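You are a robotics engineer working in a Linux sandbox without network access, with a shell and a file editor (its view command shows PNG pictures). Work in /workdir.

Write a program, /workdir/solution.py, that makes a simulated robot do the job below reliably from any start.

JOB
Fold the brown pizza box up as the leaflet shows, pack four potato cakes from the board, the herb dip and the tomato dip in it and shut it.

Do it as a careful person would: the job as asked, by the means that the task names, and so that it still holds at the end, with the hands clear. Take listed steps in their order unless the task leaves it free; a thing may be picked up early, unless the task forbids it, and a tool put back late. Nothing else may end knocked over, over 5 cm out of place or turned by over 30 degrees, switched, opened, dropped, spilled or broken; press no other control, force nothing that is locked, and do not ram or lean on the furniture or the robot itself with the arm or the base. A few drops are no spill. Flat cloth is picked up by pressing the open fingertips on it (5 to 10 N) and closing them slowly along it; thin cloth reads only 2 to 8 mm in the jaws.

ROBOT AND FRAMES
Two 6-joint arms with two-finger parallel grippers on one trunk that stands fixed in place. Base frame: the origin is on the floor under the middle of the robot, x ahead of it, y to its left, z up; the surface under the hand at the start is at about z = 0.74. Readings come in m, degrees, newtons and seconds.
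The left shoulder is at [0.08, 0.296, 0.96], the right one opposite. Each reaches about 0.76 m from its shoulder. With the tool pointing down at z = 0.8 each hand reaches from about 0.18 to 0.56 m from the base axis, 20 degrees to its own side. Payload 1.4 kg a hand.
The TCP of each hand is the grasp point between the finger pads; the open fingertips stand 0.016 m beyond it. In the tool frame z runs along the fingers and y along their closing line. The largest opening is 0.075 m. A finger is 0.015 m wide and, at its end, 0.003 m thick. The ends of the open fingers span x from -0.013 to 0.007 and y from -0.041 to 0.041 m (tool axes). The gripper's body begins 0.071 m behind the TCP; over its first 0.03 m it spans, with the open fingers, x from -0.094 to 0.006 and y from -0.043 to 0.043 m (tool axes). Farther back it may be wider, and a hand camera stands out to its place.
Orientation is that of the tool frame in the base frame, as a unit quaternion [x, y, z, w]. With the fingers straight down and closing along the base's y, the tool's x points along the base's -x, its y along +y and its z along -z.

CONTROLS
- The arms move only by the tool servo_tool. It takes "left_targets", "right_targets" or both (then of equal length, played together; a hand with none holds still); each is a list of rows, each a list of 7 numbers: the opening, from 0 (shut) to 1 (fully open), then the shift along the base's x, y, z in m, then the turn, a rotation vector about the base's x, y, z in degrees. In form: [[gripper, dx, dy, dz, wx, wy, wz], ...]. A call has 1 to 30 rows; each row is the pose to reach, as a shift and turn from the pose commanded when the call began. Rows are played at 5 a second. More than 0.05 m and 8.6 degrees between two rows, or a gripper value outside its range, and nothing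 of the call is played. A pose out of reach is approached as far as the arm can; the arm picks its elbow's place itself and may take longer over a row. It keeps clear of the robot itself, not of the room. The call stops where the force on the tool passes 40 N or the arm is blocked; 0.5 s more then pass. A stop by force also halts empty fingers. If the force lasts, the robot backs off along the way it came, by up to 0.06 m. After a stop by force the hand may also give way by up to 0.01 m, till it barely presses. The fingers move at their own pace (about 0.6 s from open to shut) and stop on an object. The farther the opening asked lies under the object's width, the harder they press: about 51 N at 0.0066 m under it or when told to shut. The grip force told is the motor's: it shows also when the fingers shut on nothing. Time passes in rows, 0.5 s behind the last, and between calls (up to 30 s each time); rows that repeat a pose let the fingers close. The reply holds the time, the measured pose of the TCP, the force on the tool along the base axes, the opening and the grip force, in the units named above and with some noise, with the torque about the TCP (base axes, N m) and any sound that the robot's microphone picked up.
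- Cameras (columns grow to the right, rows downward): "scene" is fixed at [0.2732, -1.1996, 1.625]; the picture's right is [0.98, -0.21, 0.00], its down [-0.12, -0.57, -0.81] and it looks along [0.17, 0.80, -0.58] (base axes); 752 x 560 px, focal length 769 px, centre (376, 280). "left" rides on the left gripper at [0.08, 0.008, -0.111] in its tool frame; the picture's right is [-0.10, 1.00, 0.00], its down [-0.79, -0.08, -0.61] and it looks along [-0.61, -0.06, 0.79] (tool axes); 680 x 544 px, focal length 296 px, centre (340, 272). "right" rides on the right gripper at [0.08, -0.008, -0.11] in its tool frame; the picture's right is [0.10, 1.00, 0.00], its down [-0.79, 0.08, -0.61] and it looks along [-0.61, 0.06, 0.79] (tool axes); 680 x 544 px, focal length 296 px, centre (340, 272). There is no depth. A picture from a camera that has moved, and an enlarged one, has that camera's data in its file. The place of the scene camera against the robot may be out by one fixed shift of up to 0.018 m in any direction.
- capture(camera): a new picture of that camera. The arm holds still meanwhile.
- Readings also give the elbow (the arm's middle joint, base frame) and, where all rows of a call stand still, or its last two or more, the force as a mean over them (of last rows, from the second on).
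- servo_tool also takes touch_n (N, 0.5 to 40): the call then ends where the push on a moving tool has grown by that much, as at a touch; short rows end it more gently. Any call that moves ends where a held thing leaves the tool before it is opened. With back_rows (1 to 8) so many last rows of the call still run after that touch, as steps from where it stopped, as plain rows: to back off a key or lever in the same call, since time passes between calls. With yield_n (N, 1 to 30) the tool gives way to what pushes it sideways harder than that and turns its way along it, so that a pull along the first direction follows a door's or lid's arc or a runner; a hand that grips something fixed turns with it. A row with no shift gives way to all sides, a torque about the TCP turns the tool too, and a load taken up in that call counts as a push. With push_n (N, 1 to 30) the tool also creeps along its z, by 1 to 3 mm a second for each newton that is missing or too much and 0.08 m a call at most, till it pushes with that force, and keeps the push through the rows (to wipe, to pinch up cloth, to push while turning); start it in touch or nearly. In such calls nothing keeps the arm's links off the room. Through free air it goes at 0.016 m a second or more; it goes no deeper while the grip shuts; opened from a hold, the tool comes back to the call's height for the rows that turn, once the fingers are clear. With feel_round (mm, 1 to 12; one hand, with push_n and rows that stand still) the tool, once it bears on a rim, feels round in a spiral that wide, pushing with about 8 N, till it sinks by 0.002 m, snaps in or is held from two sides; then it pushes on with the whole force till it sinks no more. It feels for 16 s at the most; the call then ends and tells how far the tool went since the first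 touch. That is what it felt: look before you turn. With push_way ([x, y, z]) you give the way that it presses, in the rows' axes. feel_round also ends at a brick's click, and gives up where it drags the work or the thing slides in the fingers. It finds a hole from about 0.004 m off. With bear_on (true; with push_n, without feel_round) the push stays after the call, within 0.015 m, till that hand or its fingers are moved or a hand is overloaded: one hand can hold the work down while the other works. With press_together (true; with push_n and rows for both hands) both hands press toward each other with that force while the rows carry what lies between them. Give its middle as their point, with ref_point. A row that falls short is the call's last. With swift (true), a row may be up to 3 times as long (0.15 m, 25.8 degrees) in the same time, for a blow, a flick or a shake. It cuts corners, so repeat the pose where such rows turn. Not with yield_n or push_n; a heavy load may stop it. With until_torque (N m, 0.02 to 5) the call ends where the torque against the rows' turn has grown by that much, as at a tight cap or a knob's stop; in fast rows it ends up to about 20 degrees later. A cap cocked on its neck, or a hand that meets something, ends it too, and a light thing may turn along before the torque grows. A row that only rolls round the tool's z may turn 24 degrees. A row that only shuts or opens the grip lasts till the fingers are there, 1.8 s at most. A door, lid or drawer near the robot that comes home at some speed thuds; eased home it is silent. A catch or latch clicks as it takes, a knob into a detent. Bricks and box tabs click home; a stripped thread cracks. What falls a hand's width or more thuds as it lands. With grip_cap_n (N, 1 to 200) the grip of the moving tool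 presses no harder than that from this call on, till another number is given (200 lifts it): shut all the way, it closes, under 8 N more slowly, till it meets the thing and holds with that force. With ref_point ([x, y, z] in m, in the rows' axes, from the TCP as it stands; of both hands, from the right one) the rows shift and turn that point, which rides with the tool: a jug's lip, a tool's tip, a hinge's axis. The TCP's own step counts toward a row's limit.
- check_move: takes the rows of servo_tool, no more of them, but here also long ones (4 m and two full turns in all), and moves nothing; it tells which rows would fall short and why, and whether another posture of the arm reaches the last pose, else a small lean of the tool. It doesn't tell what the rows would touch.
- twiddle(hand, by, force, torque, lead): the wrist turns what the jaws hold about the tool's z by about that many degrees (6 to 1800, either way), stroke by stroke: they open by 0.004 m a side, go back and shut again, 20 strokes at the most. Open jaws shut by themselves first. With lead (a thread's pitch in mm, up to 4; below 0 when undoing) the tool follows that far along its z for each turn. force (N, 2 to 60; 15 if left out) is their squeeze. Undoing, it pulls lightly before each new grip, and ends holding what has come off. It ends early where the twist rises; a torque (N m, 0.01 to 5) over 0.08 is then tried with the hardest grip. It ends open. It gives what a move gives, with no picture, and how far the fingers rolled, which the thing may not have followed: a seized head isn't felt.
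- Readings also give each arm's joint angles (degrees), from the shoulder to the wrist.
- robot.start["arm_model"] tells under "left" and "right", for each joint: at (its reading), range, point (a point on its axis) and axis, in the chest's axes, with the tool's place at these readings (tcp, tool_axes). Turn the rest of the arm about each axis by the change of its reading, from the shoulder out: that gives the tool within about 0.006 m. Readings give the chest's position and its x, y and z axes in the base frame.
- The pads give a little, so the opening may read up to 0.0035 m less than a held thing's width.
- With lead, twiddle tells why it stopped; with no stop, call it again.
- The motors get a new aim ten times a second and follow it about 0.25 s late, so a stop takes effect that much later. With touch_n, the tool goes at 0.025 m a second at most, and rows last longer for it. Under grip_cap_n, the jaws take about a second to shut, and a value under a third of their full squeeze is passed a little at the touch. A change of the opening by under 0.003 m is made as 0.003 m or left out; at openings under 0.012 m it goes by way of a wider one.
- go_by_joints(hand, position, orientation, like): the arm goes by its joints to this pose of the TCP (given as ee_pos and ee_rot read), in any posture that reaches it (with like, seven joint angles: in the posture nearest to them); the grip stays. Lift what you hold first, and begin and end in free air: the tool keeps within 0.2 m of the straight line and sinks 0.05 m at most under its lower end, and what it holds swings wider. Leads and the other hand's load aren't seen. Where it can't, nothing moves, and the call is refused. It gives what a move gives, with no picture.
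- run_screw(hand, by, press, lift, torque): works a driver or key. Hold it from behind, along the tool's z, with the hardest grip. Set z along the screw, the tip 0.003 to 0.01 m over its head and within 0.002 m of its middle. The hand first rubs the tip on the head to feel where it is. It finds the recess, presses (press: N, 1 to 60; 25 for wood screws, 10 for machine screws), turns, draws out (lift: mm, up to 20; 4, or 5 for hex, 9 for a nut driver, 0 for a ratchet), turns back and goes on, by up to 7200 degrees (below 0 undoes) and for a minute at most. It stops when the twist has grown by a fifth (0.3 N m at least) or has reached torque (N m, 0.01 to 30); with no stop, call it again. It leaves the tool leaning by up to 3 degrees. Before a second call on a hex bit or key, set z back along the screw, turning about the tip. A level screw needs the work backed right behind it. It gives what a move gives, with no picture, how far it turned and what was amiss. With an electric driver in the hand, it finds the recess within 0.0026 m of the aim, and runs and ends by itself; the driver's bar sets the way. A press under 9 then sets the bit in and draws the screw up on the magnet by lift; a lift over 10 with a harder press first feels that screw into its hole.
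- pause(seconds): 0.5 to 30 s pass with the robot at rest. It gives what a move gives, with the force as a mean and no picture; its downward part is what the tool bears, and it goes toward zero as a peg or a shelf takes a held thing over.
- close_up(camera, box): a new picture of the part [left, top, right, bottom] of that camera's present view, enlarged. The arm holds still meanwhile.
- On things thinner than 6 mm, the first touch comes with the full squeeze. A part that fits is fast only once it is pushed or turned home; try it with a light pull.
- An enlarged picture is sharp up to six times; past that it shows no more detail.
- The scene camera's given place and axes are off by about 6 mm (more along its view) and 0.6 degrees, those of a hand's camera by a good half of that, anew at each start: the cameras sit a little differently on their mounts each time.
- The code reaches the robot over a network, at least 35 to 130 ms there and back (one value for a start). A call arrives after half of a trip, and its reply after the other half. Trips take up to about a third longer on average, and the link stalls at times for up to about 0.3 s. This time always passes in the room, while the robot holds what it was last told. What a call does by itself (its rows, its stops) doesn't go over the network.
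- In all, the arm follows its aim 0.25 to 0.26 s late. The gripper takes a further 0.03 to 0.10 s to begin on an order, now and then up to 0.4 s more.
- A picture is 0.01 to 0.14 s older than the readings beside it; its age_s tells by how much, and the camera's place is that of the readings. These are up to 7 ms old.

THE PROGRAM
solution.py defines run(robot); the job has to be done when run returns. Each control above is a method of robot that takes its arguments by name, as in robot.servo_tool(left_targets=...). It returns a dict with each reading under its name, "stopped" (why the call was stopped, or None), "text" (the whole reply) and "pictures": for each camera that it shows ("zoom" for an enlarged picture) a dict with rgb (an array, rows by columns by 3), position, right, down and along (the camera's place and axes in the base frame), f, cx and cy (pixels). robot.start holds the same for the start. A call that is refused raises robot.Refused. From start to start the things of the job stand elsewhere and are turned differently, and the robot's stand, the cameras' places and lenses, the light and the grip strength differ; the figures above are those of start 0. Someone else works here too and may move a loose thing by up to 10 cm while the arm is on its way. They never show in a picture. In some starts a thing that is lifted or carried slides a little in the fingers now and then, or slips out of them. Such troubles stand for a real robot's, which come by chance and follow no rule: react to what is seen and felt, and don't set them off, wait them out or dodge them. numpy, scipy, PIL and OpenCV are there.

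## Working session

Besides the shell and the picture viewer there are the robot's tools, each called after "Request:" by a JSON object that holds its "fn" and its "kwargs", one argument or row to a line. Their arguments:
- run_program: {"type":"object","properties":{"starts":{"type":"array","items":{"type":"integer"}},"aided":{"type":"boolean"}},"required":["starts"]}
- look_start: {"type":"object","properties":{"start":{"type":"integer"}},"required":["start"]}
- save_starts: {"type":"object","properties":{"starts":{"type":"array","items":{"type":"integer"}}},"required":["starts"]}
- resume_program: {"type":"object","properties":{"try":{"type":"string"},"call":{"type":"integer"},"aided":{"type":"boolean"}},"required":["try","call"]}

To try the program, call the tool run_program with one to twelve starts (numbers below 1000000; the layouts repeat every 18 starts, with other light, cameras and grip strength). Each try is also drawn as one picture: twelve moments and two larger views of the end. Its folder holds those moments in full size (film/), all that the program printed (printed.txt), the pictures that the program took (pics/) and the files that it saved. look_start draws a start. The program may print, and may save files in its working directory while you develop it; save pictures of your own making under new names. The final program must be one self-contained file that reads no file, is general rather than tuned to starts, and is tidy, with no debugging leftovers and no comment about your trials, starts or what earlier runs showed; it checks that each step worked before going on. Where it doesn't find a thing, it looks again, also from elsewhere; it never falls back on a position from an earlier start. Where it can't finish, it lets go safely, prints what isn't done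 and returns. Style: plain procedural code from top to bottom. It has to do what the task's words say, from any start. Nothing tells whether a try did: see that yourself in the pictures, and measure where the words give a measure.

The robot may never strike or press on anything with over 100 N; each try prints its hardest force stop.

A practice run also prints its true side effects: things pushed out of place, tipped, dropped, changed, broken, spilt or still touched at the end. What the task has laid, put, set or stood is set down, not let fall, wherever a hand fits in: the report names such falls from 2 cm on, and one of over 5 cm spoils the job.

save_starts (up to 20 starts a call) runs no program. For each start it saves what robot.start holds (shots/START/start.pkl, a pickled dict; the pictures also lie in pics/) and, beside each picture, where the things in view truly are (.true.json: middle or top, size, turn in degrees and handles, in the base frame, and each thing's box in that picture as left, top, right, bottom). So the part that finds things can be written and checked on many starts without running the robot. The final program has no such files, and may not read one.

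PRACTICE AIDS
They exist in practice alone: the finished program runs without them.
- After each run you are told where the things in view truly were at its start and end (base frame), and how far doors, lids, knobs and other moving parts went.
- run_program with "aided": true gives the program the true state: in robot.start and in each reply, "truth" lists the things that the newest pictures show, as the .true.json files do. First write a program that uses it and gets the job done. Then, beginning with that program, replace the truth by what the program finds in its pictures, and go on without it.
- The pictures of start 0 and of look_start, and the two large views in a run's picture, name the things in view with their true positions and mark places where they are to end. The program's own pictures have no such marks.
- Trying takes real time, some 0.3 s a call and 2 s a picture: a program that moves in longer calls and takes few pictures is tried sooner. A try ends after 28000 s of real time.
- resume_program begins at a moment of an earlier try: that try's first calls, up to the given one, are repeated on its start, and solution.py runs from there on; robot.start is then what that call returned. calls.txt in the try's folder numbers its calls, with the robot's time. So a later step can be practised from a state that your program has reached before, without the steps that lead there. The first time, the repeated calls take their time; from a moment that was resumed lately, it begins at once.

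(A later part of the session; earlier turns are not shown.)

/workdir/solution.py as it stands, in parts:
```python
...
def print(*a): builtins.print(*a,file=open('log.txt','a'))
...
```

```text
truly, parts that move: brown pizza box right side turns from 90 (shut) to 0 (open) degrees: 0 at the start, 0 to 127.6 on the way, 78.5 at the end; brown pizza box right front ear turns from 90 (shut) to 0 (open) degrees: -0 at the start, -0.8 to 0.2 on the way, -0.8 at the end; brown pizza box front wall turns from 90 (shut) to 0 (open) degrees: -0 at the start, -1 to 0.4 on the way, 0.4 at the end; brown pizza box right back ear turns from 90 (shut) to 0 (open) degrees: 0 at the start, -0.3 to 0.3 on the way, -0.3 at the end; brown pizza box wall top turns from 90 (shut) to 0 (open) degrees: -0 at the start, -0 to 18 on the way, 6 at the end; brown pizza box inner wall turns from 90 (shut) to 0 (open) degrees: 0 at the start, -0.5 to 55.8 on the way, 23.5 at the end; brown pizza box back wall turns from 90 (shut) to 0 (open) degrees: -0 at the start, -0 to 0.2 on the way, 0 at the end; brown pizza box lid flap turns from 90 (shut) to 0 (open) degrees: 0 at the start, 0 to 0 on the way, -0 at the end
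food 79; Traceback (most recent call last):
  File "<frozen runpy>", line 203, in _run_module_as_main
  File "<frozen runpy>", line 88, in _run_code
  File "solution.py", line 1773, in run
    try: _run(Spy(robot))
         ~~~~^^^^^^^^^^^^
  File "solution.py", line 1638, in run
    carry_out(STEPS[to_do[0]])
    ~~~~~~~~~^^^^^^^^^^^^^^^^^
  File "solution.py", line 1625, in carry_out
    if try_to(step):
       ~~~~~~^^^^^^
  File "solution.py", line 810, in try_to
    step(*args)
    ~~~~^^^^^^^
  File "solution.py", line 1587, in fold_sides
    raise_flap(name, y, 80.5, 74)
    ~~~~~~~~~~^^^^^^^^^^^^^^^^^^^
  File "solution.py", line 1012, in raise_flap
    place_box(x_for(name, 0 if lifting and name != 'flap' else .035), y, along, .015 if smooth else .006)
    ~~~~~~~~~^^^^^^^^^^^^^^^^^^^^^^^^^^^^^^^^^^^^^^^^^^^^^^^^^^^^^^^^^^^^^^^^^^^^^^^^^^^^^^^^^^^^^^^^^^^^
  File "solution.py", line 866, in place_box
    try_to(carry, goal)
    ~~~~~~^^^^^^^^^^^^^
  File "solution.py", line 810, in try_to
    step(*args)
    ~~~~^^^^^^^
  File "solution.py", line 1510, in carry
    move('left', *ways, holding=True)
    ~~~~^^^^^^^^^^^^^^^^^^^^^^^^^^^^^
  File "solution.py", line 264, in move
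    if max(r.miss for r in rows) > .006:
       ~~~^^^^^^^^^^^^^^^^^^^^^^
ValueError: max() iterable argument is empty

start 125: the program crashed; ended at 365 s after 247 calls; force stops 0; side effects: none; picture: runs/157_start125/film.png
truly, at the start (base frame, m): brown pizza box middle [0.532, -0.142, 0.741], turned 169.0 degrees; potato cake middle [0.39, 0.214, 0.758], turned 107.0 degrees; brown pizza box inside top [0.531, -0.144, 0.743], turned 169.0 degrees; potato cake middle [0.417, 0.133, 0.758], turned 177.0 degrees; potato cake middle [0.502, 0.157, 0.758], turned -43.0 degrees; potato cake middle [0.474, 0.239, 0.758], turned -113.0 degrees; herb dip middle [0.561, 0.266, 0.761], turned -73.0 degrees; tomato dip middle [0.586, 0.183, 0.761], turned -73.0 degrees; brown pizza box right side middle [0.412, -0.119, 0.741], turned to 0.0 degrees (shut 90.0, open 0.0); brown pizza box right front ear middle [0.436, 0.006, 0.741], turned to -0.0 degrees (shut 90.0, open 0.0); brown pizza box right back ear middle [0.388, -0.244, 0.741], turned to 0.0 degrees (shut 90.0, open 0.0); brown pizza box front wall middle [0.556, -0.017, 0.741], turned to -0.0 degrees (shut 90.0, open 0.0); brown pizza box wall top middle [0.561, 0.011, 0.741], turned to -0.0 degrees (shut 90.0, open 0.0); brown pizza box back wall middle [0.508, -0.267, 0.741], turned to -0.0 degrees (shut 90.0, open 0.0); brown pizza box right lid wing middle [0.374, -0.369, 0.741], turned to 0.0 degrees (shut 90.0, open 0.0); brown pizza box inner wall middle [0.567, 0.039, 0.741], turned to 0.0 degrees (shut 90.0, open 0.0)
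truly, at the end (base frame, m): brown pizza box middle [0.446, -0.283, 0.741], turned -180.0 degrees; potato cake middle [0.39, 0.214, 0.758], turned 107.0 degrees; brown pizza box inside top [0.446, -0.285, 0.743], turned -180.0 degrees; potato cake middle [0.417, 0.133, 0.758], turned 177.0 degrees; potato cake middle [0.502, 0.157, 0.758], turned -43.0 degrees; potato cake middle [0.474, 0.239, 0.758], turned -113.0 degrees; herb dip middle [0.561, 0.266, 0.761], turned -73.0 degrees; tomato dip middle [0.586, 0.183, 0.761], turned -73.0 degrees; brown pizza box right side middle [0.344, -0.284, 0.766], turned to 76.6 degrees (shut 90.0, open 0.0); brown pizza box right back ear middle [0.344, -0.41, 0.766], turned to -1.1 degrees (shut 90.0, open 0.0); brown pizza box back wall middle [0.447, -0.41, 0.742], turned to 0.0 degrees (shut 90.0, open 0.0); brown pizza box left side middle [0.569, -0.282, 0.742], turned to 0.3 degrees (shut 90.0, open 0.0); brown pizza box right front ear middle [0.343, -0.156, 0.766], turned to -1.1 degrees (shut 90.0, open 0.0); brown pizza box front wall middle [0.446, -0.156, 0.742], turned to 0.5 degrees (shut 90.0, open 0.0); brown pizza box left back ear middle [0.569, -0.409, 0.742], turned to 0.2 degrees (shut 90.0, open 0.0); brown pizza box wall top middle [0.445, -0.127, 0.742], turned to -0.4 degrees (shut 90.0, open 0.0)
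truly, parts that move: brown pizza box right side turns from 90 (shut) to 0 (open) degrees: 0 at the start, 0 to 127.9 on the way, 76.6 at the end; brown pizza box right front ear turns from 90 (shut) to 0 (open) degrees: -0 at the start, -1.1 to 0.2 on the way, -1.1 at the end; brown pizza box right back ear turns from 90 (shut) to 0 (open) degrees: 0 at the start, -1.1 to 0.1 on the way, -1.1 at the end; brown pizza box front wall turns from 90 (shut) to 0 (open) degrees: -0 at the start, -0.1 to 0.5 on the way, 0.5 at the end; brown pizza box wall top turns from 90 (shut) to 0 (open) degrees: -0 at the start, -0.8 to 8.3 on the way, -0.4 at the end; brown pizza box back wall turns from 90 (shut) to 0 (open) degrees: -0 at the start, -0 to 0.1 on the way, 0 at the end; brown pizza box right lid wing turns from 90 (shut) to 0 (open) degrees: 0 at the start, 0 to 0.1 on the way, 0.1 at the end; brown pizza box inner wall turns from 90 (shut) to 0 (open) degrees: 0 at the start, 0 to 59.9 on the way, 25.6 at the end
food 79; Traceback (most recent call last):
  File "<frozen runpy>", line 203, in _run_module_as_main
  File "<frozen runpy>", line 88, in _run_code
  File "solution.py", line 1773, in run
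    try: _run(Spy(robot))
         ~~~~^^^^^^^^^^^^
  File "solution.py", line 1638, in run
    carry_out(STEPS[to_do[0]])
    ~~~~~~~~~^^^^^^^^^^^^^^^^^
  File "solution.py", line 1625, in carry_out
    if try_to(step):
       ~~~~~~^^^^^^
  File "solution.py", line 810, in try_to
    step(*args)
    ~~~~^^^^^^^
  File "solution.py", line 1587, in fold_sides
    raise_flap(name, y, 80.5, 74)
    ~~~~~~~~~~^^^^^^^^^^^^^^^^^^^
  File "solution.py", line 1012, in raise_flap
    place_box(x_for(name, 0 if lifting and name != 'flap' else .035), y, along, .015 if smooth else .006)
    ~~~~~~~~~^^^^^^^^^^^^^^^^^^^^^^^^^^^^^^^^^^^^^^^^^^^^^^^^^^^^^^^^^^^^^^^^^^^^^^^^^^^^^^^^^^^^^^^^^^^^
  File "solution.py", line 866, in place_box
    try_to(carry, goal)
    ~~~~~~^^^^^^^^^^^^^
  File "solution.py", line 810, in try_to
    step(*args)
    ~~~~^^^^^^^
  File "solution.py", line 1510, in carry
    move('left', *ways, holding=True)
    ~~~~^^^^^^^^^^^^^^^^^^^^^^^^^^^^^
  File "solution.py", line 264, in move
    if max(r.miss for r in rows) > .006:
       ~~~^^^^^^^^^^^^^^^^^^^^^^
ValueError: max() iterable argument is empty

start 126: the program crashed; ended at 443 s after 300 calls; force stops 0; side effects: none; picture: runs/157_start126/film.png
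truly, at the start (base frame, m): brown pizza box middle [0.413, -0.176, 0.741], turned -142.0 degrees; potato cake middle [0.521, 0.132, 0.758], turned -109.0 degrees; brown pizza box inside top [0.414, -0.177, 0.743], turned -142.0 degrees; potato cake middle [0.547, 0.214, 0.758], turned -39.0 degrees; potato cake middle [0.464, 0.244, 0.758], turned 101.0 degrees; potato cake middle [0.439, 0.162, 0.758], turned 31.0 degrees; herb dip middle [0.353, 0.19, 0.761], turned 71.0 degrees; tomato dip middle [0.381, 0.271, 0.761], turned 71.0 degrees; brown pizza box inner wall middle [0.299, -0.031, 0.741], turned to 0.0 degrees (shut 90.0, open 0.0); brown pizza box wall top middle [0.317, -0.053, 0.741], turned to -0.0 degrees (shut 90.0, open 0.0); brown pizza box front wall middle [0.335, -0.076, 0.741], turned to -0.0 degrees (shut 90.0, open 0.0); brown pizza box right front ear middle [0.239, -0.151, 0.741], turned to -0.0 degrees (shut 90.0, open 0.0); board middle [0.45, 0.202, 0.744], turned 71.0 degrees; brown pizza box left front ear middle [0.43, 0.0, 0.741], turned to -0.0 degrees (shut 90.0, open 0.0); brown pizza box right side middle [0.317, -0.251, 0.741], turned to 0.0 degrees (shut 90.0, open 0.0); brown pizza box left side middle [0.509, -0.1, 0.741], turned to 0.0 degrees (shut 90.0, open 0.0)
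truly, at the end (base frame, m): brown pizza box middle [0.424, -0.284, 0.741], turned -176.0 degrees; potato cake middle [0.521, 0.132, 0.758], turned -109.0 degrees; brown pizza box inside top [0.424, -0.285, 0.743], turned -176.0 degrees; potato cake middle [0.547, 0.214, 0.758], turned -39.0 degrees; potato cake middle [0.464, 0.244, 0.758], turned 101.0 degrees; potato cake middle [0.439, 0.162, 0.758], turned 31.0 degrees; herb dip middle [0.353, 0.19, 0.761], turned 71.0 degrees; tomato dip middle [0.381, 0.271, 0.761], turned 71.0 degrees; brown pizza box right side middle [0.323, -0.29, 0.767], turned to 78.5 degrees (shut 90.0, open 0.0); brown pizza box back wall middle [0.432, -0.411, 0.742], turned to 0.0 degrees (shut 90.0, open 0.0); brown pizza box right back ear middle [0.33, -0.416, 0.766], turned to -1.1 degrees (shut 90.0, open 0.0); brown pizza box left side middle [0.546, -0.276, 0.742], turned to 0.2 degrees (shut 90.0, open 0.0); brown pizza box left back ear middle [0.554, -0.403, 0.742], turned to 0.3 degrees (shut 90.0, open 0.0); brown pizza box front wall middle [0.416, -0.156, 0.742], turned to 0.3 degrees (shut 90.0, open 0.0); brown pizza box right front ear middle [0.314, -0.163, 0.766], turned to -1.1 degrees (shut 90.0, open 0.0); brown pizza box wall top middle [0.414, -0.128, 0.742], turned to 4.6 degrees (shut 90.0, open 0.0)
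truly, parts that move: brown pizza box inner wall turns from 90 (shut) to 0 (open) degrees: 0 at the start, -1.2 to 51.5 on the way, 21.1 at the end; brown pizza box wall top turns from 90 (shut) to 0 (open) degrees: -0 at the start, -0 to 16.6 on the way, 4.6 at the end; brown pizza box front wall turns from 90 (shut) to 0 (open) degrees: -0 at the start, -1.1 to 0.9 on the way, 0.3 at the end; brown pizza box right front ear turns from 90 (shut) to 0 (open) degrees: -0 at the start, -1.1 to 0.1 on the way, -1.1 at the end; brown pizza box left front ear turns from 90 (shut) to 0 (open) degrees: -0 at the start, -0 to 0.3 on the way, 0.3 at the end; brown pizza box right side turns from 90 (shut) to 0 (open) degrees: 0 at the start, 0 to 129.2 on the way, 78.5 at the end; brown pizza box left side turns from 90 (shut) to 0 (open) degrees: 0 at the start, 0 to 0.2 on the way, 0.2 at the end; brown pizza box right back ear turns from 90 (shut) to 0 (open) degrees: 0 at the start, -1.1 to 0.2 on the way, -1.1 at the end
food 80; Traceback (most recent call last):
  File "<frozen runpy>", line 203, in _run_module_as_main
  File "<frozen runpy>", line 88, in _run_code
  File "solution.py", line 1773, in run
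    try: _run(Spy(robot))
         ~~~~^^^^^^^^^^^^
  File "solution.py", line 1638, in run
    carry_out(STEPS[to_do[0]])
    ~~~~~~~~~^^^^^^^^^^^^^^^^^
  File "solution.py", line 1625, in carry_out
    if try_to(step):
       ~~~~~~^^^^^^
  File "solution.py", line 810, in try_to
    step(*args)
    ~~~~^^^^^^^
  File "solution.py", line 1587, in fold_sides
    raise_flap(name, y, 80.5, 74)
    ~~~~~~~~~~^^^^^^^^^^^^^^^^^^^
  File "solution.py", line 1012, in raise_flap
    place_box(x_for(name, 0 if lifting and name != 'flap' else .035), y, along, .015 if smooth else .006)
    ~~~~~~~~~^^^^^^^^^^^^^^^^^^^^^^^^^^^^^^^^^^^^^^^^^^^^^^^^^^^^^^^^^^^^^^^^^^^^^^^^^^^^^^^^^^^^^^^^^^^^
  File "solution.py", line 866, in place_box
    try_to(carry, goal)
    ~~~~~~^^^^^^^^^^^^^
  File "solution.py", line 810, in try_to
    step(*args)
    ~~~~^^^^^^^
  File "solution.py", line 1510, in carry
    move('left', *ways, holding=True)
    ~~~~^^^^^^^^^^^^^^^^^^^^^^^^^^^^^
  File "solution.py", line 264, in move
    if max(r.miss for r in rows) > .006:
       ~~~^^^^^^^^^^^^^^^^^^^^^^
ValueError: max() iterable argument is empty

start 127: the program crashed; ended at 404 s after 276 calls; force stops 1, the hardest at 40 N; side effects: none; picture: runs/157_start127/film.png
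truly, at the start (base frame, m): brown pizza box middle [0.497, -0.201, 0.741], turned -149.0 degrees; potato cake middle [0.464, 0.222, 0.758], turned 80.0 degrees; brown pizza box inside top [0.498, -0.203, 0.743], turned -149.0 degrees; potato cake middle [0.45, 0.137, 0.758], turned 150.0 degrees; potato cake middle [0.537, 0.12, 0.758], turned -70.0 degrees; potato cake middle [0.549, 0.205, 0.758], turned -140.0 degrees; herb dip middle [0.639, 0.19, 0.761], turned -100.0 degrees; tomato dip middle [0.623, 0.105, 0.761], turned -100.0 degrees; brown pizza box right front ear middle [0.327, -0.155, 0.741], turned to -0.0 degrees (shut 90.0, open 0.0); brown pizza box inner wall middle [0.401, -0.043, 0.741], turned to 0.0 degrees (shut 90.0, open 0.0); brown pizza box wall top middle [0.416, -0.068, 0.741], turned to -0.0 degrees (shut 90.0, open 0.0); brown pizza box front wall middle [0.431, -0.092, 0.741], turned to -0.0 degrees (shut 90.0, open 0.0); brown pizza box right side middle [0.393, -0.264, 0.741], turned to 0.0 degrees (shut 90.0, open 0.0); brown pizza box left front ear middle [0.535, -0.029, 0.741], turned to -0.0 degrees (shut 90.0, open 0.0); brown pizza box left side middle [0.601, -0.138, 0.741], turned to 0.0 degrees (shut 90.0, open 0.0); brown pizza box right back ear middle [0.458, -0.373, 0.741], turned to 0.0 degrees (shut 90.0, open 0.0)
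truly, at the end (base frame, m): brown pizza box middle [0.426, -0.285, 0.742], turned -178.0 degrees; potato cake middle [0.464, 0.222, 0.758], turned 80.0 degrees; brown pizza box inside top [0.426, -0.287, 0.743], turned -178.0 degrees; potato cake middle [0.45, 0.137, 0.758], turned 150.0 degrees; potato cake middle [0.537, 0.12, 0.758], turned -70.0 degrees; potato cake middle [0.549, 0.205, 0.758], turned -140.0 degrees; herb dip middle [0.639, 0.19, 0.761], turned -100.0 degrees; tomato dip middle [0.623, 0.105, 0.761], turned -100.0 degrees; brown pizza box right side middle [0.327, -0.289, 0.767], turned to 83.6 degrees (shut 90.0, open 0.0); brown pizza box back wall middle [0.431, -0.412, 0.742], turned to -0.0 degrees (shut 90.0, open 0.0); brown pizza box right back ear middle [0.331, -0.416, 0.767], turned to -2.0 degrees (shut 90.0, open 0.0); brown pizza box left side middle [0.548, -0.28, 0.742], turned to 0.2 degrees (shut 90.0, open 0.0); brown pizza box left back ear middle [0.553, -0.407, 0.742], turned to 0.4 degrees (shut 90.0, open 0.0); brown pizza box front wall middle [0.421, -0.158, 0.742], turned to 0.3 degrees (shut 90.0, open 0.0); brown pizza box right front ear middle [0.321, -0.162, 0.767], turned to -1.9 degrees (shut 90.0, open 0.0); brown pizza box wall top middle [0.42, -0.129, 0.742], turned to 4.9 degrees (shut 90.0, open 0.0)
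truly, parts that move: brown pizza box right front ear turns from 90 (shut) to 0 (open) degrees: -0 at the start, -1.9 to 0.1 on the way, -1.9 at the end; brown pizza box inner wall turns from 90 (shut) to 0 (open) degrees: 0 at the start, 0 to 49.7 on the way, 19.8 at the end; brown pizza box wall top turns from 90 (shut) to 0 (open) degrees: -0 at the start, -0 to 15.7 on the way, 4.9 at the end; brown pizza box front wall turns from 90 (shut) to 0 (open) degrees: -0 at the start, -1 to 0.3 on the way, 0.3 at the end; brown pizza box right side turns from 90 (shut) to 0 (open) degrees: 0 at the start, 0 to 122.9 on the way, 83.6 at the end; brown pizza box left front ear turns from 90 (shut) to 0 (open) degrees: -0 at the start, -0 to 0.4 on the way, 0.4 at the end; brown pizza box left side turns from 90 (shut) to 0 (open) degrees: 0 at the start, 0 to 0.2 on the way, 0.2 at the end; brown pizza box right back ear turns from 90 (shut) to 0 (open) degrees: 0 at the start, -2 to 0.3 on the way, -2 at the end
food 79; Traceback (most recent call last):
  File "<frozen runpy>", line 203, in _run_module_as_main
  File "<frozen runpy>", line 88, in _run_code
  File "solution.py", line 1773, in run
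    try: _run(Spy(robot))
         ~~~~^^^^^^^^^^^^
  File "solution.py", line 1638, in run
    carry_out(STEPS[to_do[0]])
    ~~~~~~~~~^^^^^^^^^^^^^^^^^
  File "solution.py", line 1625, in carry_out
    if try_to(step):
       ~~~~~~^^^^^^
  File "solution.py", line 810, in try_to
    step(*args)
    ~~~~^^^^^^^
  File "solution.py", line 1587, in fold_sides
    raise_flap(name, y, 80.5, 74)
    ~~~~~~~~~~^^^^^^^^^^^^^^^^^^^
  File "solution.py", line 1012, in raise_flap
    place_box(x_for(name, 0 if lifting and name != 'flap' else .035), y, along, .015 if smooth else .006)
    ~~~~~~~~~^^^^^^^^^^^^^^^^^^^^^^^^^^^^^^^^^^^^^^^^^^^^^^^^^^^^^^^^^^^^^^^^^^^^^^^^^^^^^^^^^^^^^^^^^^^^
  File "solution.py", line 866, in place_box
    try_to(carry, goal)
    ~~~~~~^^^^^^^^^^^^^
  File "solution.py", line 810, in try_to
    step(*args)
    ~~~~^^^^^^^
  File "solution.py", line 1510, in carry
    move('left', *ways, holding=True)
    ~~~~^^^^^^^^^^^^^^^^^^^^^^^^^^^^^
  File "solution.py", line 264, in move
    if max(r.miss for r in rows) > .006:
       ~~~^^^^^^^^^^^^^^^^^^^^^^
ValueError: max() iterable argument is empty
```

```bash
cd /workdir && sed -i 's/\bcarry(item/bring(item/' pack.py && sed -i 's/\bcarry(item/bring(item/' e28.py && grep -n "bring(\|carry(" pack.py fold.py | cut -c1-90; ./final.sh; python - <<'P'
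import ast,collections
names=collections.Counter()
for f in 'core see look fold front lid pack main dev'.split():
    for n in ast.parse(open(f+'.py').read()).body:
        if isinstance(n,(ast.FunctionDef,ast.ClassDef)): names[n.name]+=1
print('with dev:',[k for k,v in names.items() if v>1])
P
diff <(grep -v '#DEV' old/final_v1.py) solution.py | grep -c '^[<>]'; diff old/final_v1.py solution.py
```

```text
pack.py:151:def bring(item, *ways):
pack.py:161:    bring(item, *low_way(item, entry, bearing), over(entry, .044, bearing, sla
pack.py:162:    bring(item, over(short, .024, bearing, slant, step=.012))
fold.py:73:def carry(goal):
unused top: []
1601 lines, longest 150
DUPLICATES []
with dev: ['set_up']
43
136,137c136,140
<     """Whether something keeps the fingers from the opening that was asked for."""
<     return W.reply[h + '_finger_force'] > 2.5 or width(h) > W.arm[h].g * .075 + .0015
---
>     """Whether the fingers press on something. The reading of a light grip wavers, so a low one is taken again."""
>     for _ in range(2):
>         if W.reply[h + '_finger_force'] < .35:
>             W.reply = W.robot.pause(seconds=.5)
>     return W.reply[h + '_finger_force'] > .35
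236a240
>             reason = W.reply['stopped'] or 'a move fell short'
243c247
<             raise Hitch(W.reply['stopped'] or 'a move fell short')
---
>             raise Hitch(reason)
1330c1334,1335
< CAKE, DIP = Bag(jaws=.0395, squeeze=3.5, hop=.078), Bag(jaws=.0415, squeeze=7, hop=.086)
---
> # A cake is soft enough for the opening alone to set the squeeze, which is gentler than any cap on the force.
> CAKE, DIP = Bag(jaws=.0445, squeeze=200, hop=.078), Bag(jaws=.0415, squeeze=7, hop=.086)
1420a1426,1438
> def lower_round(item, bearing, slant):
>     """Lower the open fingers beside the item's middle, aiming off against the arm's miss; a grip on its edge would crush it."""
>     aim = item.at
>     move('left', over(aim, .04, bearing, slant))
>     for height, within in ((.025, 0), (.007, .004), (.007, .004), (.007, .005), (.007, .007)):
>         move('left', over(aim, height, bearing, slant, step=.009), way(n=2))
>         miss = fingertip('left') - item.at - UP * height
>         if abs(miss[2]) < within and np.linalg.norm(miss[:2]) < within + .003:
>             return
>         aim = aim - .6 * miss
>     raise Hitch(f'the fingers do not get round the {item.kind}')
> 
> 
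1438,1441c1456,1457
<     move('left', over(item.at, .04, bearing, slant), over(item.at, .025, bearing, slant, step=.012), way(n=2))
<     trim('left')
<     move('left', over(item.at, .007, bearing, slant, step=.009), way(n=2), way(g=handling.jaws / .075, n=9), grip_cap_n=handling.squeeze)
<     trim('left', 0)
---
>     lower_round(item, bearing, slant)
>     move('left', way(g=handling.jaws / .075, n=9), grip_cap_n=handling.squeeze)
1455a1472,1477
> def bring(item, *ways):
>     move('left', *ways, holding=True)
>     if not holds(item):
>         raise Hitch(f'the {item.kind} has slipped from the fingers')
> 
> 
1459,1460c1481,1483
<     move('left', *low_way(item, entry, bearing), over(entry, .044, bearing, slant, step=.012), over(short, .04, bearing, slant, step=.01),
<          over(short, .013, bearing, slant, step=.012), way(n=1), holding=True)
---
>     bring(item, *low_way(item, entry, bearing), over(entry, .044, bearing, slant, step=.012), over(short, .04, bearing, slant, step=.01))
>     bring(item, over(short, .024, bearing, slant, step=.012))
>     move('left', over(short, .013, bearing, slant, step=.012), way(n=1), holding=True)
```

Request:
{"fn": "run_program", "kwargs": {
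  "starts": [130,131,132,133,134,135,137,138,139,140,141,142]
}}

```text
start 130: the program ran to its end; ended at 1790 s after 1239 calls; force stops 0; side effects: none; picture: runs/158_start130/film.png
truly, at the start (base frame, m): brown pizza box middle [0.509, -0.236, 0.741], turned 158.0 degrees; potato cake middle [0.569, 0.151, 0.758], turned -22.0 degrees; brown pizza box inside top [0.509, -0.237, 0.743], turned 158.0 degrees; potato cake middle [0.482, 0.069, 0.758], turned 48.0 degrees; potato cake middle [0.568, 0.065, 0.758], turned -92.0 degrees; potato cake middle [0.482, 0.155, 0.758], turned 118.0 degrees; herb dip middle [0.391, 0.071, 0.761], turned 88.0 degrees; tomato dip middle [0.394, 0.157, 0.761], turned 88.0 degrees; brown pizza box right side middle [0.396, -0.189, 0.741], turned to 0.0 degrees (shut 90.0, open 0.0); brown pizza box right back ear middle [0.348, -0.306, 0.741], turned to 0.0 degrees (shut 90.0, open 0.0); brown pizza box right front ear middle [0.445, -0.071, 0.741], turned to -0.0 degrees (shut 90.0, open 0.0); brown pizza box back wall middle [0.461, -0.353, 0.741], turned to -0.0 degrees (shut 90.0, open 0.0); brown pizza box front wall middle [0.558, -0.118, 0.741], turned to -0.0 degrees (shut 90.0, open 0.0); brown pizza box wall top middle [0.569, -0.091, 0.741], turned to -0.0 degrees (shut 90.0, open 0.0); brown pizza box inner wall middle [0.58, -0.065, 0.741], turned to 0.0 degrees (shut 90.0, open 0.0); brown pizza box right lid wing middle [0.309, -0.426, 0.741], turned to 0.0 degrees (shut 90.0, open 0.0)
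truly, at the end (base frame, m): board middle [0.48, 0.111, 0.744], turned 88.0 degrees; brown pizza box wall top middle [0.381, 0.007, 0.793], turned to 84.1 degrees (shut 90.0, open 0.0); brown pizza box front wall middle [0.381, 0.01, 0.767], turned to 89.5 degrees (shut 90.0, open 0.0); brown pizza box inner wall middle [0.381, 0.003, 0.768], turned to 95.3 degrees (shut 90.0, open 0.0); brown pizza box back wall middle [0.404, -0.193, 0.767], turned to 87.6 degrees (shut 90.0, open 0.0)
truly, parts that move: brown pizza box right side turns from 90 (shut) to 0 (open) degrees: 0 at the start, 0 to 128.3 on the way, 89.9 at the end; brown pizza box right back ear turns from 90 (shut) to 0 (open) degrees: 0 at the start, -0.8 to 90.1 on the way, 89.5 at the end; brown pizza box right front ear turns from 90 (shut) to 0 (open) degrees: -0 at the start, -1 to 163.8 on the way, 89.6 at the end; brown pizza box back wall turns from 90 (shut) to 0 (open) degrees: -0 at the start, -0.4 to 90.5 on the way, 87.6 at the end; brown pizza box front wall turns from 90 (shut) to 0 (open) degrees: -0 at the start, -1.8 to 91.2 on the way, 89.5 at the end; brown pizza box wall top turns from 90 (shut) to 0 (open) degrees: -0 at the start, -0 to 87.7 on the way, 84.1 at the end; brown pizza box inner wall turns from 90 (shut) to 0 (open) degrees: 0 at the start, 0 to 121.2 on the way, 95.3 at the end; brown pizza box right lid wing turns from 90 (shut) to 0 (open) degrees: 0 at the start, 0 to 123 on the way, 90.1 at the end
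The box is folded, packed and shut.

start 131: the program ran to its end; ended at 1829 s after 1255 calls; force stops 1, the hardest at 40 N; side effects: none; picture: runs/158_start131/film.png
truly, at the start (base frame, m): brown pizza box middle [0.463, -0.121, 0.741], turned 173.0 degrees; potato cake middle [0.554, 0.169, 0.758], turned -106.0 degrees; brown pizza box inside top [0.463, -0.123, 0.743], turned 173.0 degrees; potato cake middle [0.468, 0.16, 0.758], turned -176.0 degrees; potato cake middle [0.463, 0.247, 0.758], turned -36.0 degrees; potato cake middle [0.548, 0.256, 0.758], turned 34.0 degrees; herb dip middle [0.455, 0.338, 0.761], turned 4.0 degrees; tomato dip middle [0.541, 0.344, 0.761], turned 4.0 degrees; brown pizza box right side middle [0.342, -0.107, 0.741], turned to 0.0 degrees (shut 90.0, open 0.0); brown pizza box right front ear middle [0.357, 0.02, 0.741], turned to -0.0 degrees (shut 90.0, open 0.0); brown pizza box right back ear middle [0.327, -0.233, 0.741], turned to 0.0 degrees (shut 90.0, open 0.0); brown pizza box front wall middle [0.478, 0.005, 0.741], turned to -0.0 degrees (shut 90.0, open 0.0); brown pizza box wall top middle [0.481, 0.034, 0.741], turned to -0.0 degrees (shut 90.0, open 0.0); brown pizza box inner wall middle [0.485, 0.062, 0.741], turned to 0.0 degrees (shut 90.0, open 0.0); board middle [0.505, 0.253, 0.744], turned 4.0 degrees; brown pizza box back wall middle [0.449, -0.248, 0.741], turned to -0.0 degrees (shut 90.0, open 0.0)
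truly, at the end (base frame, m): board middle [0.505, 0.253, 0.744], turned 4.0 degrees; brown pizza box wall top middle [0.389, 0.027, 0.793], turned to 82.2 degrees (shut 90.0, open 0.0); brown pizza box front wall middle [0.389, 0.03, 0.767], turned to 89.5 degrees (shut 90.0, open 0.0); brown pizza box inner wall middle [0.39, 0.023, 0.768], turned to 97.0 degrees (shut 90.0, open 0.0); brown pizza box back wall middle [0.404, -0.173, 0.767], turned to 87.6 degrees (shut 90.0, open 0.0)
truly, parts that move: brown pizza box right side turns from 90 (shut) to 0 (open) degrees: 0 at the start, 0 to 96.2 on the way, 90 at the end; brown pizza box right front ear turns from 90 (shut) to 0 (open) degrees: -0 at the start, -1.2 to 163.3 on the way, 89.6 at the end; brown pizza box right back ear turns from 90 (shut) to 0 (open) degrees: 0 at the start, 0 to 161.2 on the way, 89.5 at the end; brown pizza box front wall turns from 90 (shut) to 0 (open) degrees: -0 at the start, -1 to 91 on the way, 89.5 at the end; brown pizza box wall top turns from 90 (shut) to 0 (open) degrees: -0 at the start, -0 to 85.5 on the way, 82.2 at the end; brown pizza box inner wall turns from 90 (shut) to 0 (open) degrees: 0 at the start, -0.7 to 121.8 on the way, 97 at the end; brown pizza box back wall turns from 90 (shut) to 0 (open) degrees: -0 at the start, -0.8 to 90.5 on the way, 87.6 at the end; brown pizza box lid flap turns from 90 (shut) to 0 (open) degrees: 0 at the start, -0.1 to 101.1 on the way, 85.4 at the end
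Hitch in lift_stroke: stopped in row 12 (right hand): the force on the tool passed its limit at 40 N (the readings are from after the stop); the commanded pose is now the measured one
The box is folded, packed and shut.

start 132: the program ran to its end; ended at 1941 s after 1350 calls; force stops 2, the hardest at 40 N; side effects: none; picture: runs/158_start132/film.png
truly, at the start (base frame, m): brown pizza box middle [0.481, -0.189, 0.741], turned 165.0 degrees; potato cake middle [0.372, 0.106, 0.758], turned 145.0 degrees; brown pizza box inside top [0.481, -0.19, 0.743], turned 165.0 degrees; potato cake middle [0.457, 0.083, 0.758], turned -75.0 degrees; potato cake middle [0.476, 0.167, 0.758], turned -145.0 degrees; potato cake middle [0.392, 0.19, 0.758], turned 75.0 degrees; herb dip middle [0.564, 0.144, 0.761], turned -105.0 degrees; tomato dip middle [0.542, 0.061, 0.761], turned -105.0 degrees; brown pizza box right side middle [0.363, -0.157, 0.741], turned to 0.0 degrees (shut 90.0, open 0.0); brown pizza box right front ear middle [0.395, -0.034, 0.741], turned to -0.0 degrees (shut 90.0, open 0.0); board middle [0.468, 0.125, 0.744], turned -105.0 degrees; brown pizza box right back ear middle [0.331, -0.28, 0.741], turned to 0.0 degrees (shut 90.0, open 0.0); brown pizza box front wall middle [0.513, -0.065, 0.741], turned to -0.0 degrees (shut 90.0, open 0.0); brown pizza box wall top middle [0.521, -0.038, 0.741], turned to -0.0 degrees (shut 90.0, open 0.0); brown pizza box inner wall middle [0.528, -0.01, 0.741], turned to 0.0 degrees (shut 90.0, open 0.0); brown pizza box back wall middle [0.449, -0.312, 0.741], turned to -0.0 degrees (shut 90.0, open 0.0)
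truly, at the end (base frame, m): board middle [0.47, 0.128, 0.744], turned -104.0 degrees; brown pizza box wall top middle [0.406, 0.021, 0.793], turned to 78.7 degrees (shut 90.0, open 0.0); brown pizza box front wall middle [0.406, 0.024, 0.767], turned to 89.6 degrees (shut 90.0, open 0.0); brown pizza box inner wall middle [0.406, 0.017, 0.769], turned to 100.7 degrees (shut 90.0, open 0.0); brown pizza box back wall middle [0.42, -0.18, 0.767], turned to 87.6 degrees (shut 90.0, open 0.0)
truly, parts that move: brown pizza box right side turns from 90 (shut) to 0 (open) degrees: 0 at the start, 0 to 130 on the way, 90 at the end; brown pizza box right front ear turns from 90 (shut) to 0 (open) degrees: -0 at the start, -1.1 to 162.8 on the way, 89.6 at the end; brown pizza box right back ear turns from 90 (shut) to 0 (open) degrees: 0 at the start, -1.1 to 162.6 on the way, 89.5 at the end; brown pizza box front wall turns from 90 (shut) to 0 (open) degrees: -0 at the start, -1 to 90.8 on the way, 89.6 at the end; brown pizza box wall top turns from 90 (shut) to 0 (open) degrees: -0 at the start, -0 to 82.9 on the way, 78.7 at the end; brown pizza box inner wall turns from 90 (shut) to 0 (open) degrees: 0 at the start, 0 to 121.4 on the way, 100.7 at the end; brown pizza box back wall turns from 90 (shut) to 0 (open) degrees: -0 at the start, -0.5 to 90.6 on the way, 87.6 at the end; brown pizza box lid flap turns from 90 (shut) to 0 (open) degrees: 0 at the start, 0 to 102.9 on the way, 85.1 at the end
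Hitch in lift_stroke: stopped in row 14 (right hand): the force on the tool passed its limit at 40 N (the readings are from after the stop); the commanded pose is now the measured one
Hitch in lift_stroke: stopped in row 17 (right hand): the force on the tool passed its limit at 40 N (the readings are from after the stop); the commanded pose is now the measured one
Hitch in transfer: the cake is not where it was
The box is folded, packed and shut.

start 133: the program ran to its end; ended at 1869 s after 1362 calls; force stops 0; side effects: none; picture: runs/158_start133/film.png
truly, at the start (base frame, m): brown pizza box middle [0.503, -0.127, 0.741], turned 165.0 degrees; potato cake middle [0.532, 0.292, 0.758], turned 98.0 degrees; brown pizza box inside top [0.502, -0.128, 0.743], turned 165.0 degrees; potato cake middle [0.503, 0.211, 0.758], turned 28.0 degrees; potato cake middle [0.584, 0.178, 0.758], turned -112.0 degrees; potato cake middle [0.614, 0.259, 0.758], turned -42.0 degrees; herb dip middle [0.418, 0.244, 0.761], turned 68.0 degrees; tomato dip middle [0.45, 0.324, 0.761], turned 68.0 degrees; brown pizza box right side middle [0.385, -0.096, 0.741], turned to 0.0 degrees (shut 90.0, open 0.0); brown pizza box right front ear middle [0.417, 0.028, 0.741], turned to -0.0 degrees (shut 90.0, open 0.0); brown pizza box right back ear middle [0.352, -0.218, 0.741], turned to 0.0 degrees (shut 90.0, open 0.0); brown pizza box front wall middle [0.535, -0.004, 0.741], turned to -0.0 degrees (shut 90.0, open 0.0); board middle [0.516, 0.251, 0.744], turned 68.0 degrees; brown pizza box wall top middle [0.543, 0.024, 0.741], turned to -0.0 degrees (shut 90.0, open 0.0); brown pizza box inner wall middle [0.55, 0.052, 0.741], turned to 0.0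 degrees (shut 90.0, open 0.0); brown pizza box back wall middle [0.47, -0.25, 0.741], turned to -0.0 degrees (shut 90.0, open 0.0)
truly, at the end (base frame, m): board middle [0.516, 0.251, 0.744], turned 68.0 degrees; brown pizza box wall top middle [0.398, 0.026, 0.793], turned to 82.2 degrees (shut 90.0, open 0.0); brown pizza box front wall middle [0.397, 0.029, 0.767], turned to 89.5 degrees (shut 90.0, open 0.0); brown pizza box inner wall middle [0.398, 0.022, 0.768], turned to 96.9 degrees (shut 90.0, open 0.0); brown pizza box back wall middle [0.414, -0.175, 0.767], turned to 87.6 degrees (shut 90.0, open 0.0)
truly, parts that move: brown pizza box right side turns from 90 (shut) to 0 (open) degrees: 0 at the start, 0 to 97 on the way, 90.2 at the end; brown pizza box right front ear turns from 90 (shut) to 0 (open) degrees: -0 at the start, -0.8 to 162.7 on the way, 89.6 at the end; brown pizza box right back ear turns from 90 (shut) to 0 (open) degrees: 0 at the start, 0 to 162.3 on the way, 89.5 at the end; brown pizza box front wall turns from 90 (shut) to 0 (open) degrees: -0 at the start, -1 to 90.8 on the way, 89.5 at the end; brown pizza box wall top turns from 90 (shut) to 0 (open) degrees: -0 at the start, -0 to 85.4 on the way, 82.2 at the end; brown pizza box inner wall turns from 90 (shut) to 0 (open) degrees: 0 at the start, -1.3 to 121.7 on the way, 96.9 at the end; brown pizza box back wall turns from 90 (shut) to 0 (open) degrees: -0 at the start, -0.6 to 90.5 on the way, 87.6 at the end; brown pizza box lid flap turns from 90 (shut) to 0 (open) degrees: 0 at the start, 0 to 105.5 on the way, 85.5 at the end
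The box is folded, packed and shut.

start 134: the program ran to its end; ended at 1840 s after 1321 calls; force stops 0; side effects: none; picture: runs/158_start134/film.png
truly, at the start (base frame, m): brown pizza box middle [0.493, -0.147, 0.741], turned -161.0 degrees; potato cake middle [0.434, 0.154, 0.758], turned 156.0 degrees; brown pizza box inside top [0.493, -0.149, 0.743], turned -161.0 degrees; potato cake middle [0.524, 0.234, 0.758], turned -134.0 degrees; potato cake middle [0.522, 0.148, 0.758], turned -64.0 degrees; potato cake middle [0.438, 0.24, 0.758], turned 86.0 degrees; herb dip middle [0.615, 0.229, 0.761], turned -94.0 degrees; tomato dip middle [0.61, 0.143, 0.761], turned -94.0 degrees; brown pizza box right front ear middle [0.336, -0.066, 0.741], turned to -0.0 degrees (shut 90.0, open 0.0); brown pizza box right side middle [0.377, -0.187, 0.741], turned to 0.0 degrees (shut 90.0, open 0.0); brown pizza box wall top middle [0.442, 0.001, 0.741], turned to -0.0 degrees (shut 90.0, open 0.0); brown pizza box inner wall middle [0.433, 0.027, 0.741], turned to 0.0 degrees (shut 90.0, open 0.0); brown pizza box front wall middle [0.452, -0.027, 0.741], turned to -0.0 degrees (shut 90.0, open 0.0); brown pizza box right back ear middle [0.418, -0.307, 0.741], turned to 0.0 degrees (shut 90.0, open 0.0); brown pizza box left front ear middle [0.567, 0.013, 0.741], turned to -0.0 degrees (shut 90.0, open 0.0); brown pizza box back wall middle [0.534, -0.268, 0.741], turned to -0.0 degrees (shut 90.0, open 0.0)
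truly, at the end (base frame, m): board middle [0.525, 0.191, 0.744], turned -94.0 degrees; brown pizza box wall top middle [0.393, 0.022, 0.793], turned to 85.6 degrees (shut 90.0, open 0.0); brown pizza box front wall middle [0.393, 0.025, 0.767], turned to 89.5 degrees (shut 90.0, open 0.0); brown pizza box inner wall middle [0.393, 0.018, 0.768], turned to 93.7 degrees (shut 90.0, open 0.0); brown pizza box back wall middle [0.403, -0.179, 0.767], turned to 87.6 degrees (shut 90.0, open 0.0)
truly, parts that move: brown pizza box right front ear turns from 90 (shut) to 0 (open) degrees: -0 at the start, -1.1 to 163.6 on the way, 89.6 at the end; brown pizza box right side turns from 90 (shut) to 0 (open) degrees: 0 at the start, 0 to 124.4 on the way, 90.2 at the end; brown pizza box wall top turns from 90 (shut) to 0 (open) degrees: -0 at the start, -0 to 89.3 on the way, 85.6 at the end; brown pizza box inner wall turns from 90 (shut) to 0 (open) degrees: 0 at the start, -1.2 to 121.4 on the way, 93.7 at the end; brown pizza box front wall turns from 90 (shut) to 0 (open) degrees: -0 at the start, -1 to 91.2 on the way, 89.5 at the end; brown pizza box right back ear turns from 90 (shut) to 0 (open) degrees: 0 at the start, -1 to 162.4 on the way, 89.5 at the end; brown pizza box left front ear turns from 90 (shut) to 0 (open) degrees: -0 at the start, -25.2 to 160.2 on the way, 89.6 at the end; brown pizza box back wall turns from 90 (shut) to 0 (open) degrees: -0 at the start, -0.5 to 90.5 on the way, 87.6 at the end
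The box is folded, packed and shut.

start 135: the program ran to its end; ended at 1767 s after 1260 calls; force stops 0; side effects: potato cake broken; picture: runs/158_start135/film.png
truly, at the start (base frame, m): brown pizza box middle [0.489, -0.259, 0.741], turned 173.0 degrees; potato cake middle [0.404, 0.014, 0.758], turned 162.0 degrees; brown pizza box inside top [0.489, -0.261, 0.743], turned 173.0 degrees; potato cake middle [0.492, 0.016, 0.758], turned -58.0 degrees; potato cake middle [0.399, 0.1, 0.758], turned 92.0 degrees; potato cake middle [0.486, 0.101, 0.758], turned -128.0 degrees; herb dip middle [0.577, 0.105, 0.761], turned -88.0 degrees; tomato dip middle [0.58, 0.019, 0.761], turned -88.0 degrees; board middle [0.49, 0.059, 0.744], turned -88.0 degrees; brown pizza box right front ear middle [0.384, -0.118, 0.741], turned to -0.0 degrees (shut 90.0, open 0.0); brown pizza box right side middle [0.368, -0.244, 0.741], turned to 0.0 degrees (shut 90.0, open 0.0); brown pizza box inner wall middle [0.512, -0.076, 0.741], turned to 0.0 degrees (shut 90.0, open 0.0); brown pizza box right back ear middle [0.352, -0.37, 0.741], turned to 0.0 degrees (shut 90.0, open 0.0); brown pizza box front wall middle [0.505, -0.133, 0.741], turned to -0.0 degrees (shut 90.0, open 0.0); brown pizza box wall top middle [0.509, -0.104, 0.741], turned to -0.0 degrees (shut 90.0, open 0.0); brown pizza box back wall middle [0.473, -0.386, 0.741], turned to -0.0 degrees (shut 90.0, open 0.0)
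truly, at the end (base frame, m): brown pizza box back wall middle [0.353, -0.235, 0.767], turned to 88.1 degrees (shut 90.0, open 0.0); board middle [0.491, 0.064, 0.744], turned -89.0 degrees; brown pizza box wall top middle [0.344, -0.034, 0.793], turned to 84.8 degrees (shut 90.0, open 0.0); brown pizza box front wall middle [0.344, -0.031, 0.767], turned to 89.5 degrees (shut 90.0, open 0.0); brown pizza box inner wall middle [0.345, -0.038, 0.768], turned to 94.4 degrees (shut 90.0, open 0.0)
truly, parts that move: brown pizza box right front ear turns from 90 (shut) to 0 (open) degrees: -0 at the start, -1 to 163 on the way, 89.6 at the end; brown pizza box right side turns from 90 (shut) to 0 (open) degrees: 0 at the start, 0 to 131.8 on the way, 90.1 at the end; brown pizza box inner wall turns from 90 (shut) to 0 (open) degrees: 0 at the start, 0 to 121.3 on the way, 94.4 at the end; brown pizza box right back ear turns from 90 (shut) to 0 (open) degrees: 0 at the start, -1 to 161.6 on the way, 89.5 at the end; brown pizza box front wall turns from 90 (shut) to 0 (open) degrees: -0 at the start, -0.2 to 91 on the way, 89.5 at the end; brown pizza box wall top turns from 90 (shut) to 0 (open) degrees: -0 at the start, -0.7 to 87.8 on the way, 84.8 at the end; brown pizza box back wall turns from 90 (shut) to 0 (open) degrees: -0 at the start, -1 to 90.5 on the way, 88.1 at the end; brown pizza box right lid wing turns from 90 (shut) to 0 (open) degrees: 0 at the start, 0 to 126.1 on the way, 90.4 at the end
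The box is folded, packed and shut.

start 137: the program ran to its end; ended at 1823 s after 1308 calls; force stops 1, the hardest at 43 N; side effects: none; picture: runs/158_start137/film.png
truly, at the start (base frame, m): brown pizza box middle [0.523, -0.253, 0.741], turned 150.0 degrees; potato cake middle [0.617, 0.015, 0.758], turned -104.0 degrees; brown pizza box inside top [0.522, -0.254, 0.743], turned 150.0 degrees; potato cake middle [0.551, 0.121, 0.758], turned 106.0 degrees; potato cake middle [0.636, 0.099, 0.758], turned -34.0 degrees; potato cake middle [0.533, 0.037, 0.758], turned 36.0 degrees; herb dip middle [0.444, 0.058, 0.761], turned 76.0 degrees; tomato dip middle [0.465, 0.142, 0.761], turned 76.0 degrees; brown pizza box right side middle [0.417, -0.191, 0.741], turned to 0.0 degrees (shut 90.0, open 0.0); brown pizza box right back ear middle [0.354, -0.301, 0.741], turned to 0.0 degrees (shut 90.0, open 0.0); brown pizza box right front ear middle [0.482, -0.081, 0.741], turned to -0.0 degrees (shut 90.0, open 0.0); brown pizza box back wall middle [0.459, -0.363, 0.741], turned to -0.0 degrees (shut 90.0, open 0.0); brown pizza box right lid wing middle [0.299, -0.414, 0.741], turned to 0.0 degrees (shut 90.0, open 0.0); brown pizza box front wall middle [0.587, -0.143, 0.741], turned to -0.0 degrees (shut 90.0, open 0.0); brown pizza box wall top middle [0.602, -0.118, 0.741], turned to -0.0 degrees (shut 90.0, open 0.0); brown pizza box lid middle [0.397, -0.468, 0.741], turned to -0.0 degrees (shut 90.0, open 0.0)
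truly, at the end (base frame, m): brown pizza box wall top middle [0.378, 0.017, 0.793], turned to 82.9 degrees (shut 90.0, open 0.0); brown pizza box front wall middle [0.378, 0.02, 0.767], turned to 89.5 degrees (shut 90.0, open 0.0); brown pizza box inner wall middle [0.379, 0.013, 0.768], turned to 96.8 degrees (shut 90.0, open 0.0); board middle [0.545, 0.097, 0.744], turned 72.0 degrees; brown pizza box back wall middle [0.397, -0.184, 0.767], turned to 87.6 degrees (shut 90.0, open 0.0)
truly, parts that move: brown pizza box right side turns from 90 (shut) to 0 (open) degrees: 0 at the start, 0 to 130.5 on the way, 90 at the end; brown pizza box right back ear turns from 90 (shut) to 0 (open) degrees: 0 at the start, -1.3 to 163.2 on the way, 89.5 at the end; brown pizza box right front ear turns from 90 (shut) to 0 (open) degrees: -0 at the start, -1.3 to 163.9 on the way, 89.6 at the end; brown pizza box back wall turns from 90 (shut) to 0 (open) degrees: -0 at the start, -0.5 to 90.5 on the way, 87.6 at the end; brown pizza box right lid wing turns from 90 (shut) to 0 (open) degrees: 0 at the start, 0 to 122 on the way, 90.2 at the end; brown pizza box front wall turns from 90 (shut) to 0 (open) degrees: -0 at the start, -1 to 90.6 on the way, 89.5 at the end; brown pizza box wall top turns from 90 (shut) to 0 (open) degrees: -0 at the start, -0 to 86.8 on the way, 82.9 at the end; brown pizza box lid turns from 90 (shut) to 0 (open) degrees: -0 at the start, -1.1 to 94.3 on the way, 94.3 at the end
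Hitch in close_lid: stopped in row 6 (right hand): the force on the tool passed its limit at 43 N (the readings are from after the stop); the commanded pose is now the measured one
The box is folded, packed and shut.

start 138: the program ran to its end; ended at 1936 s after 1397 calls; force stops 2, the hardest at 40 N; side effects: none; picture: runs/158_start138/film.png
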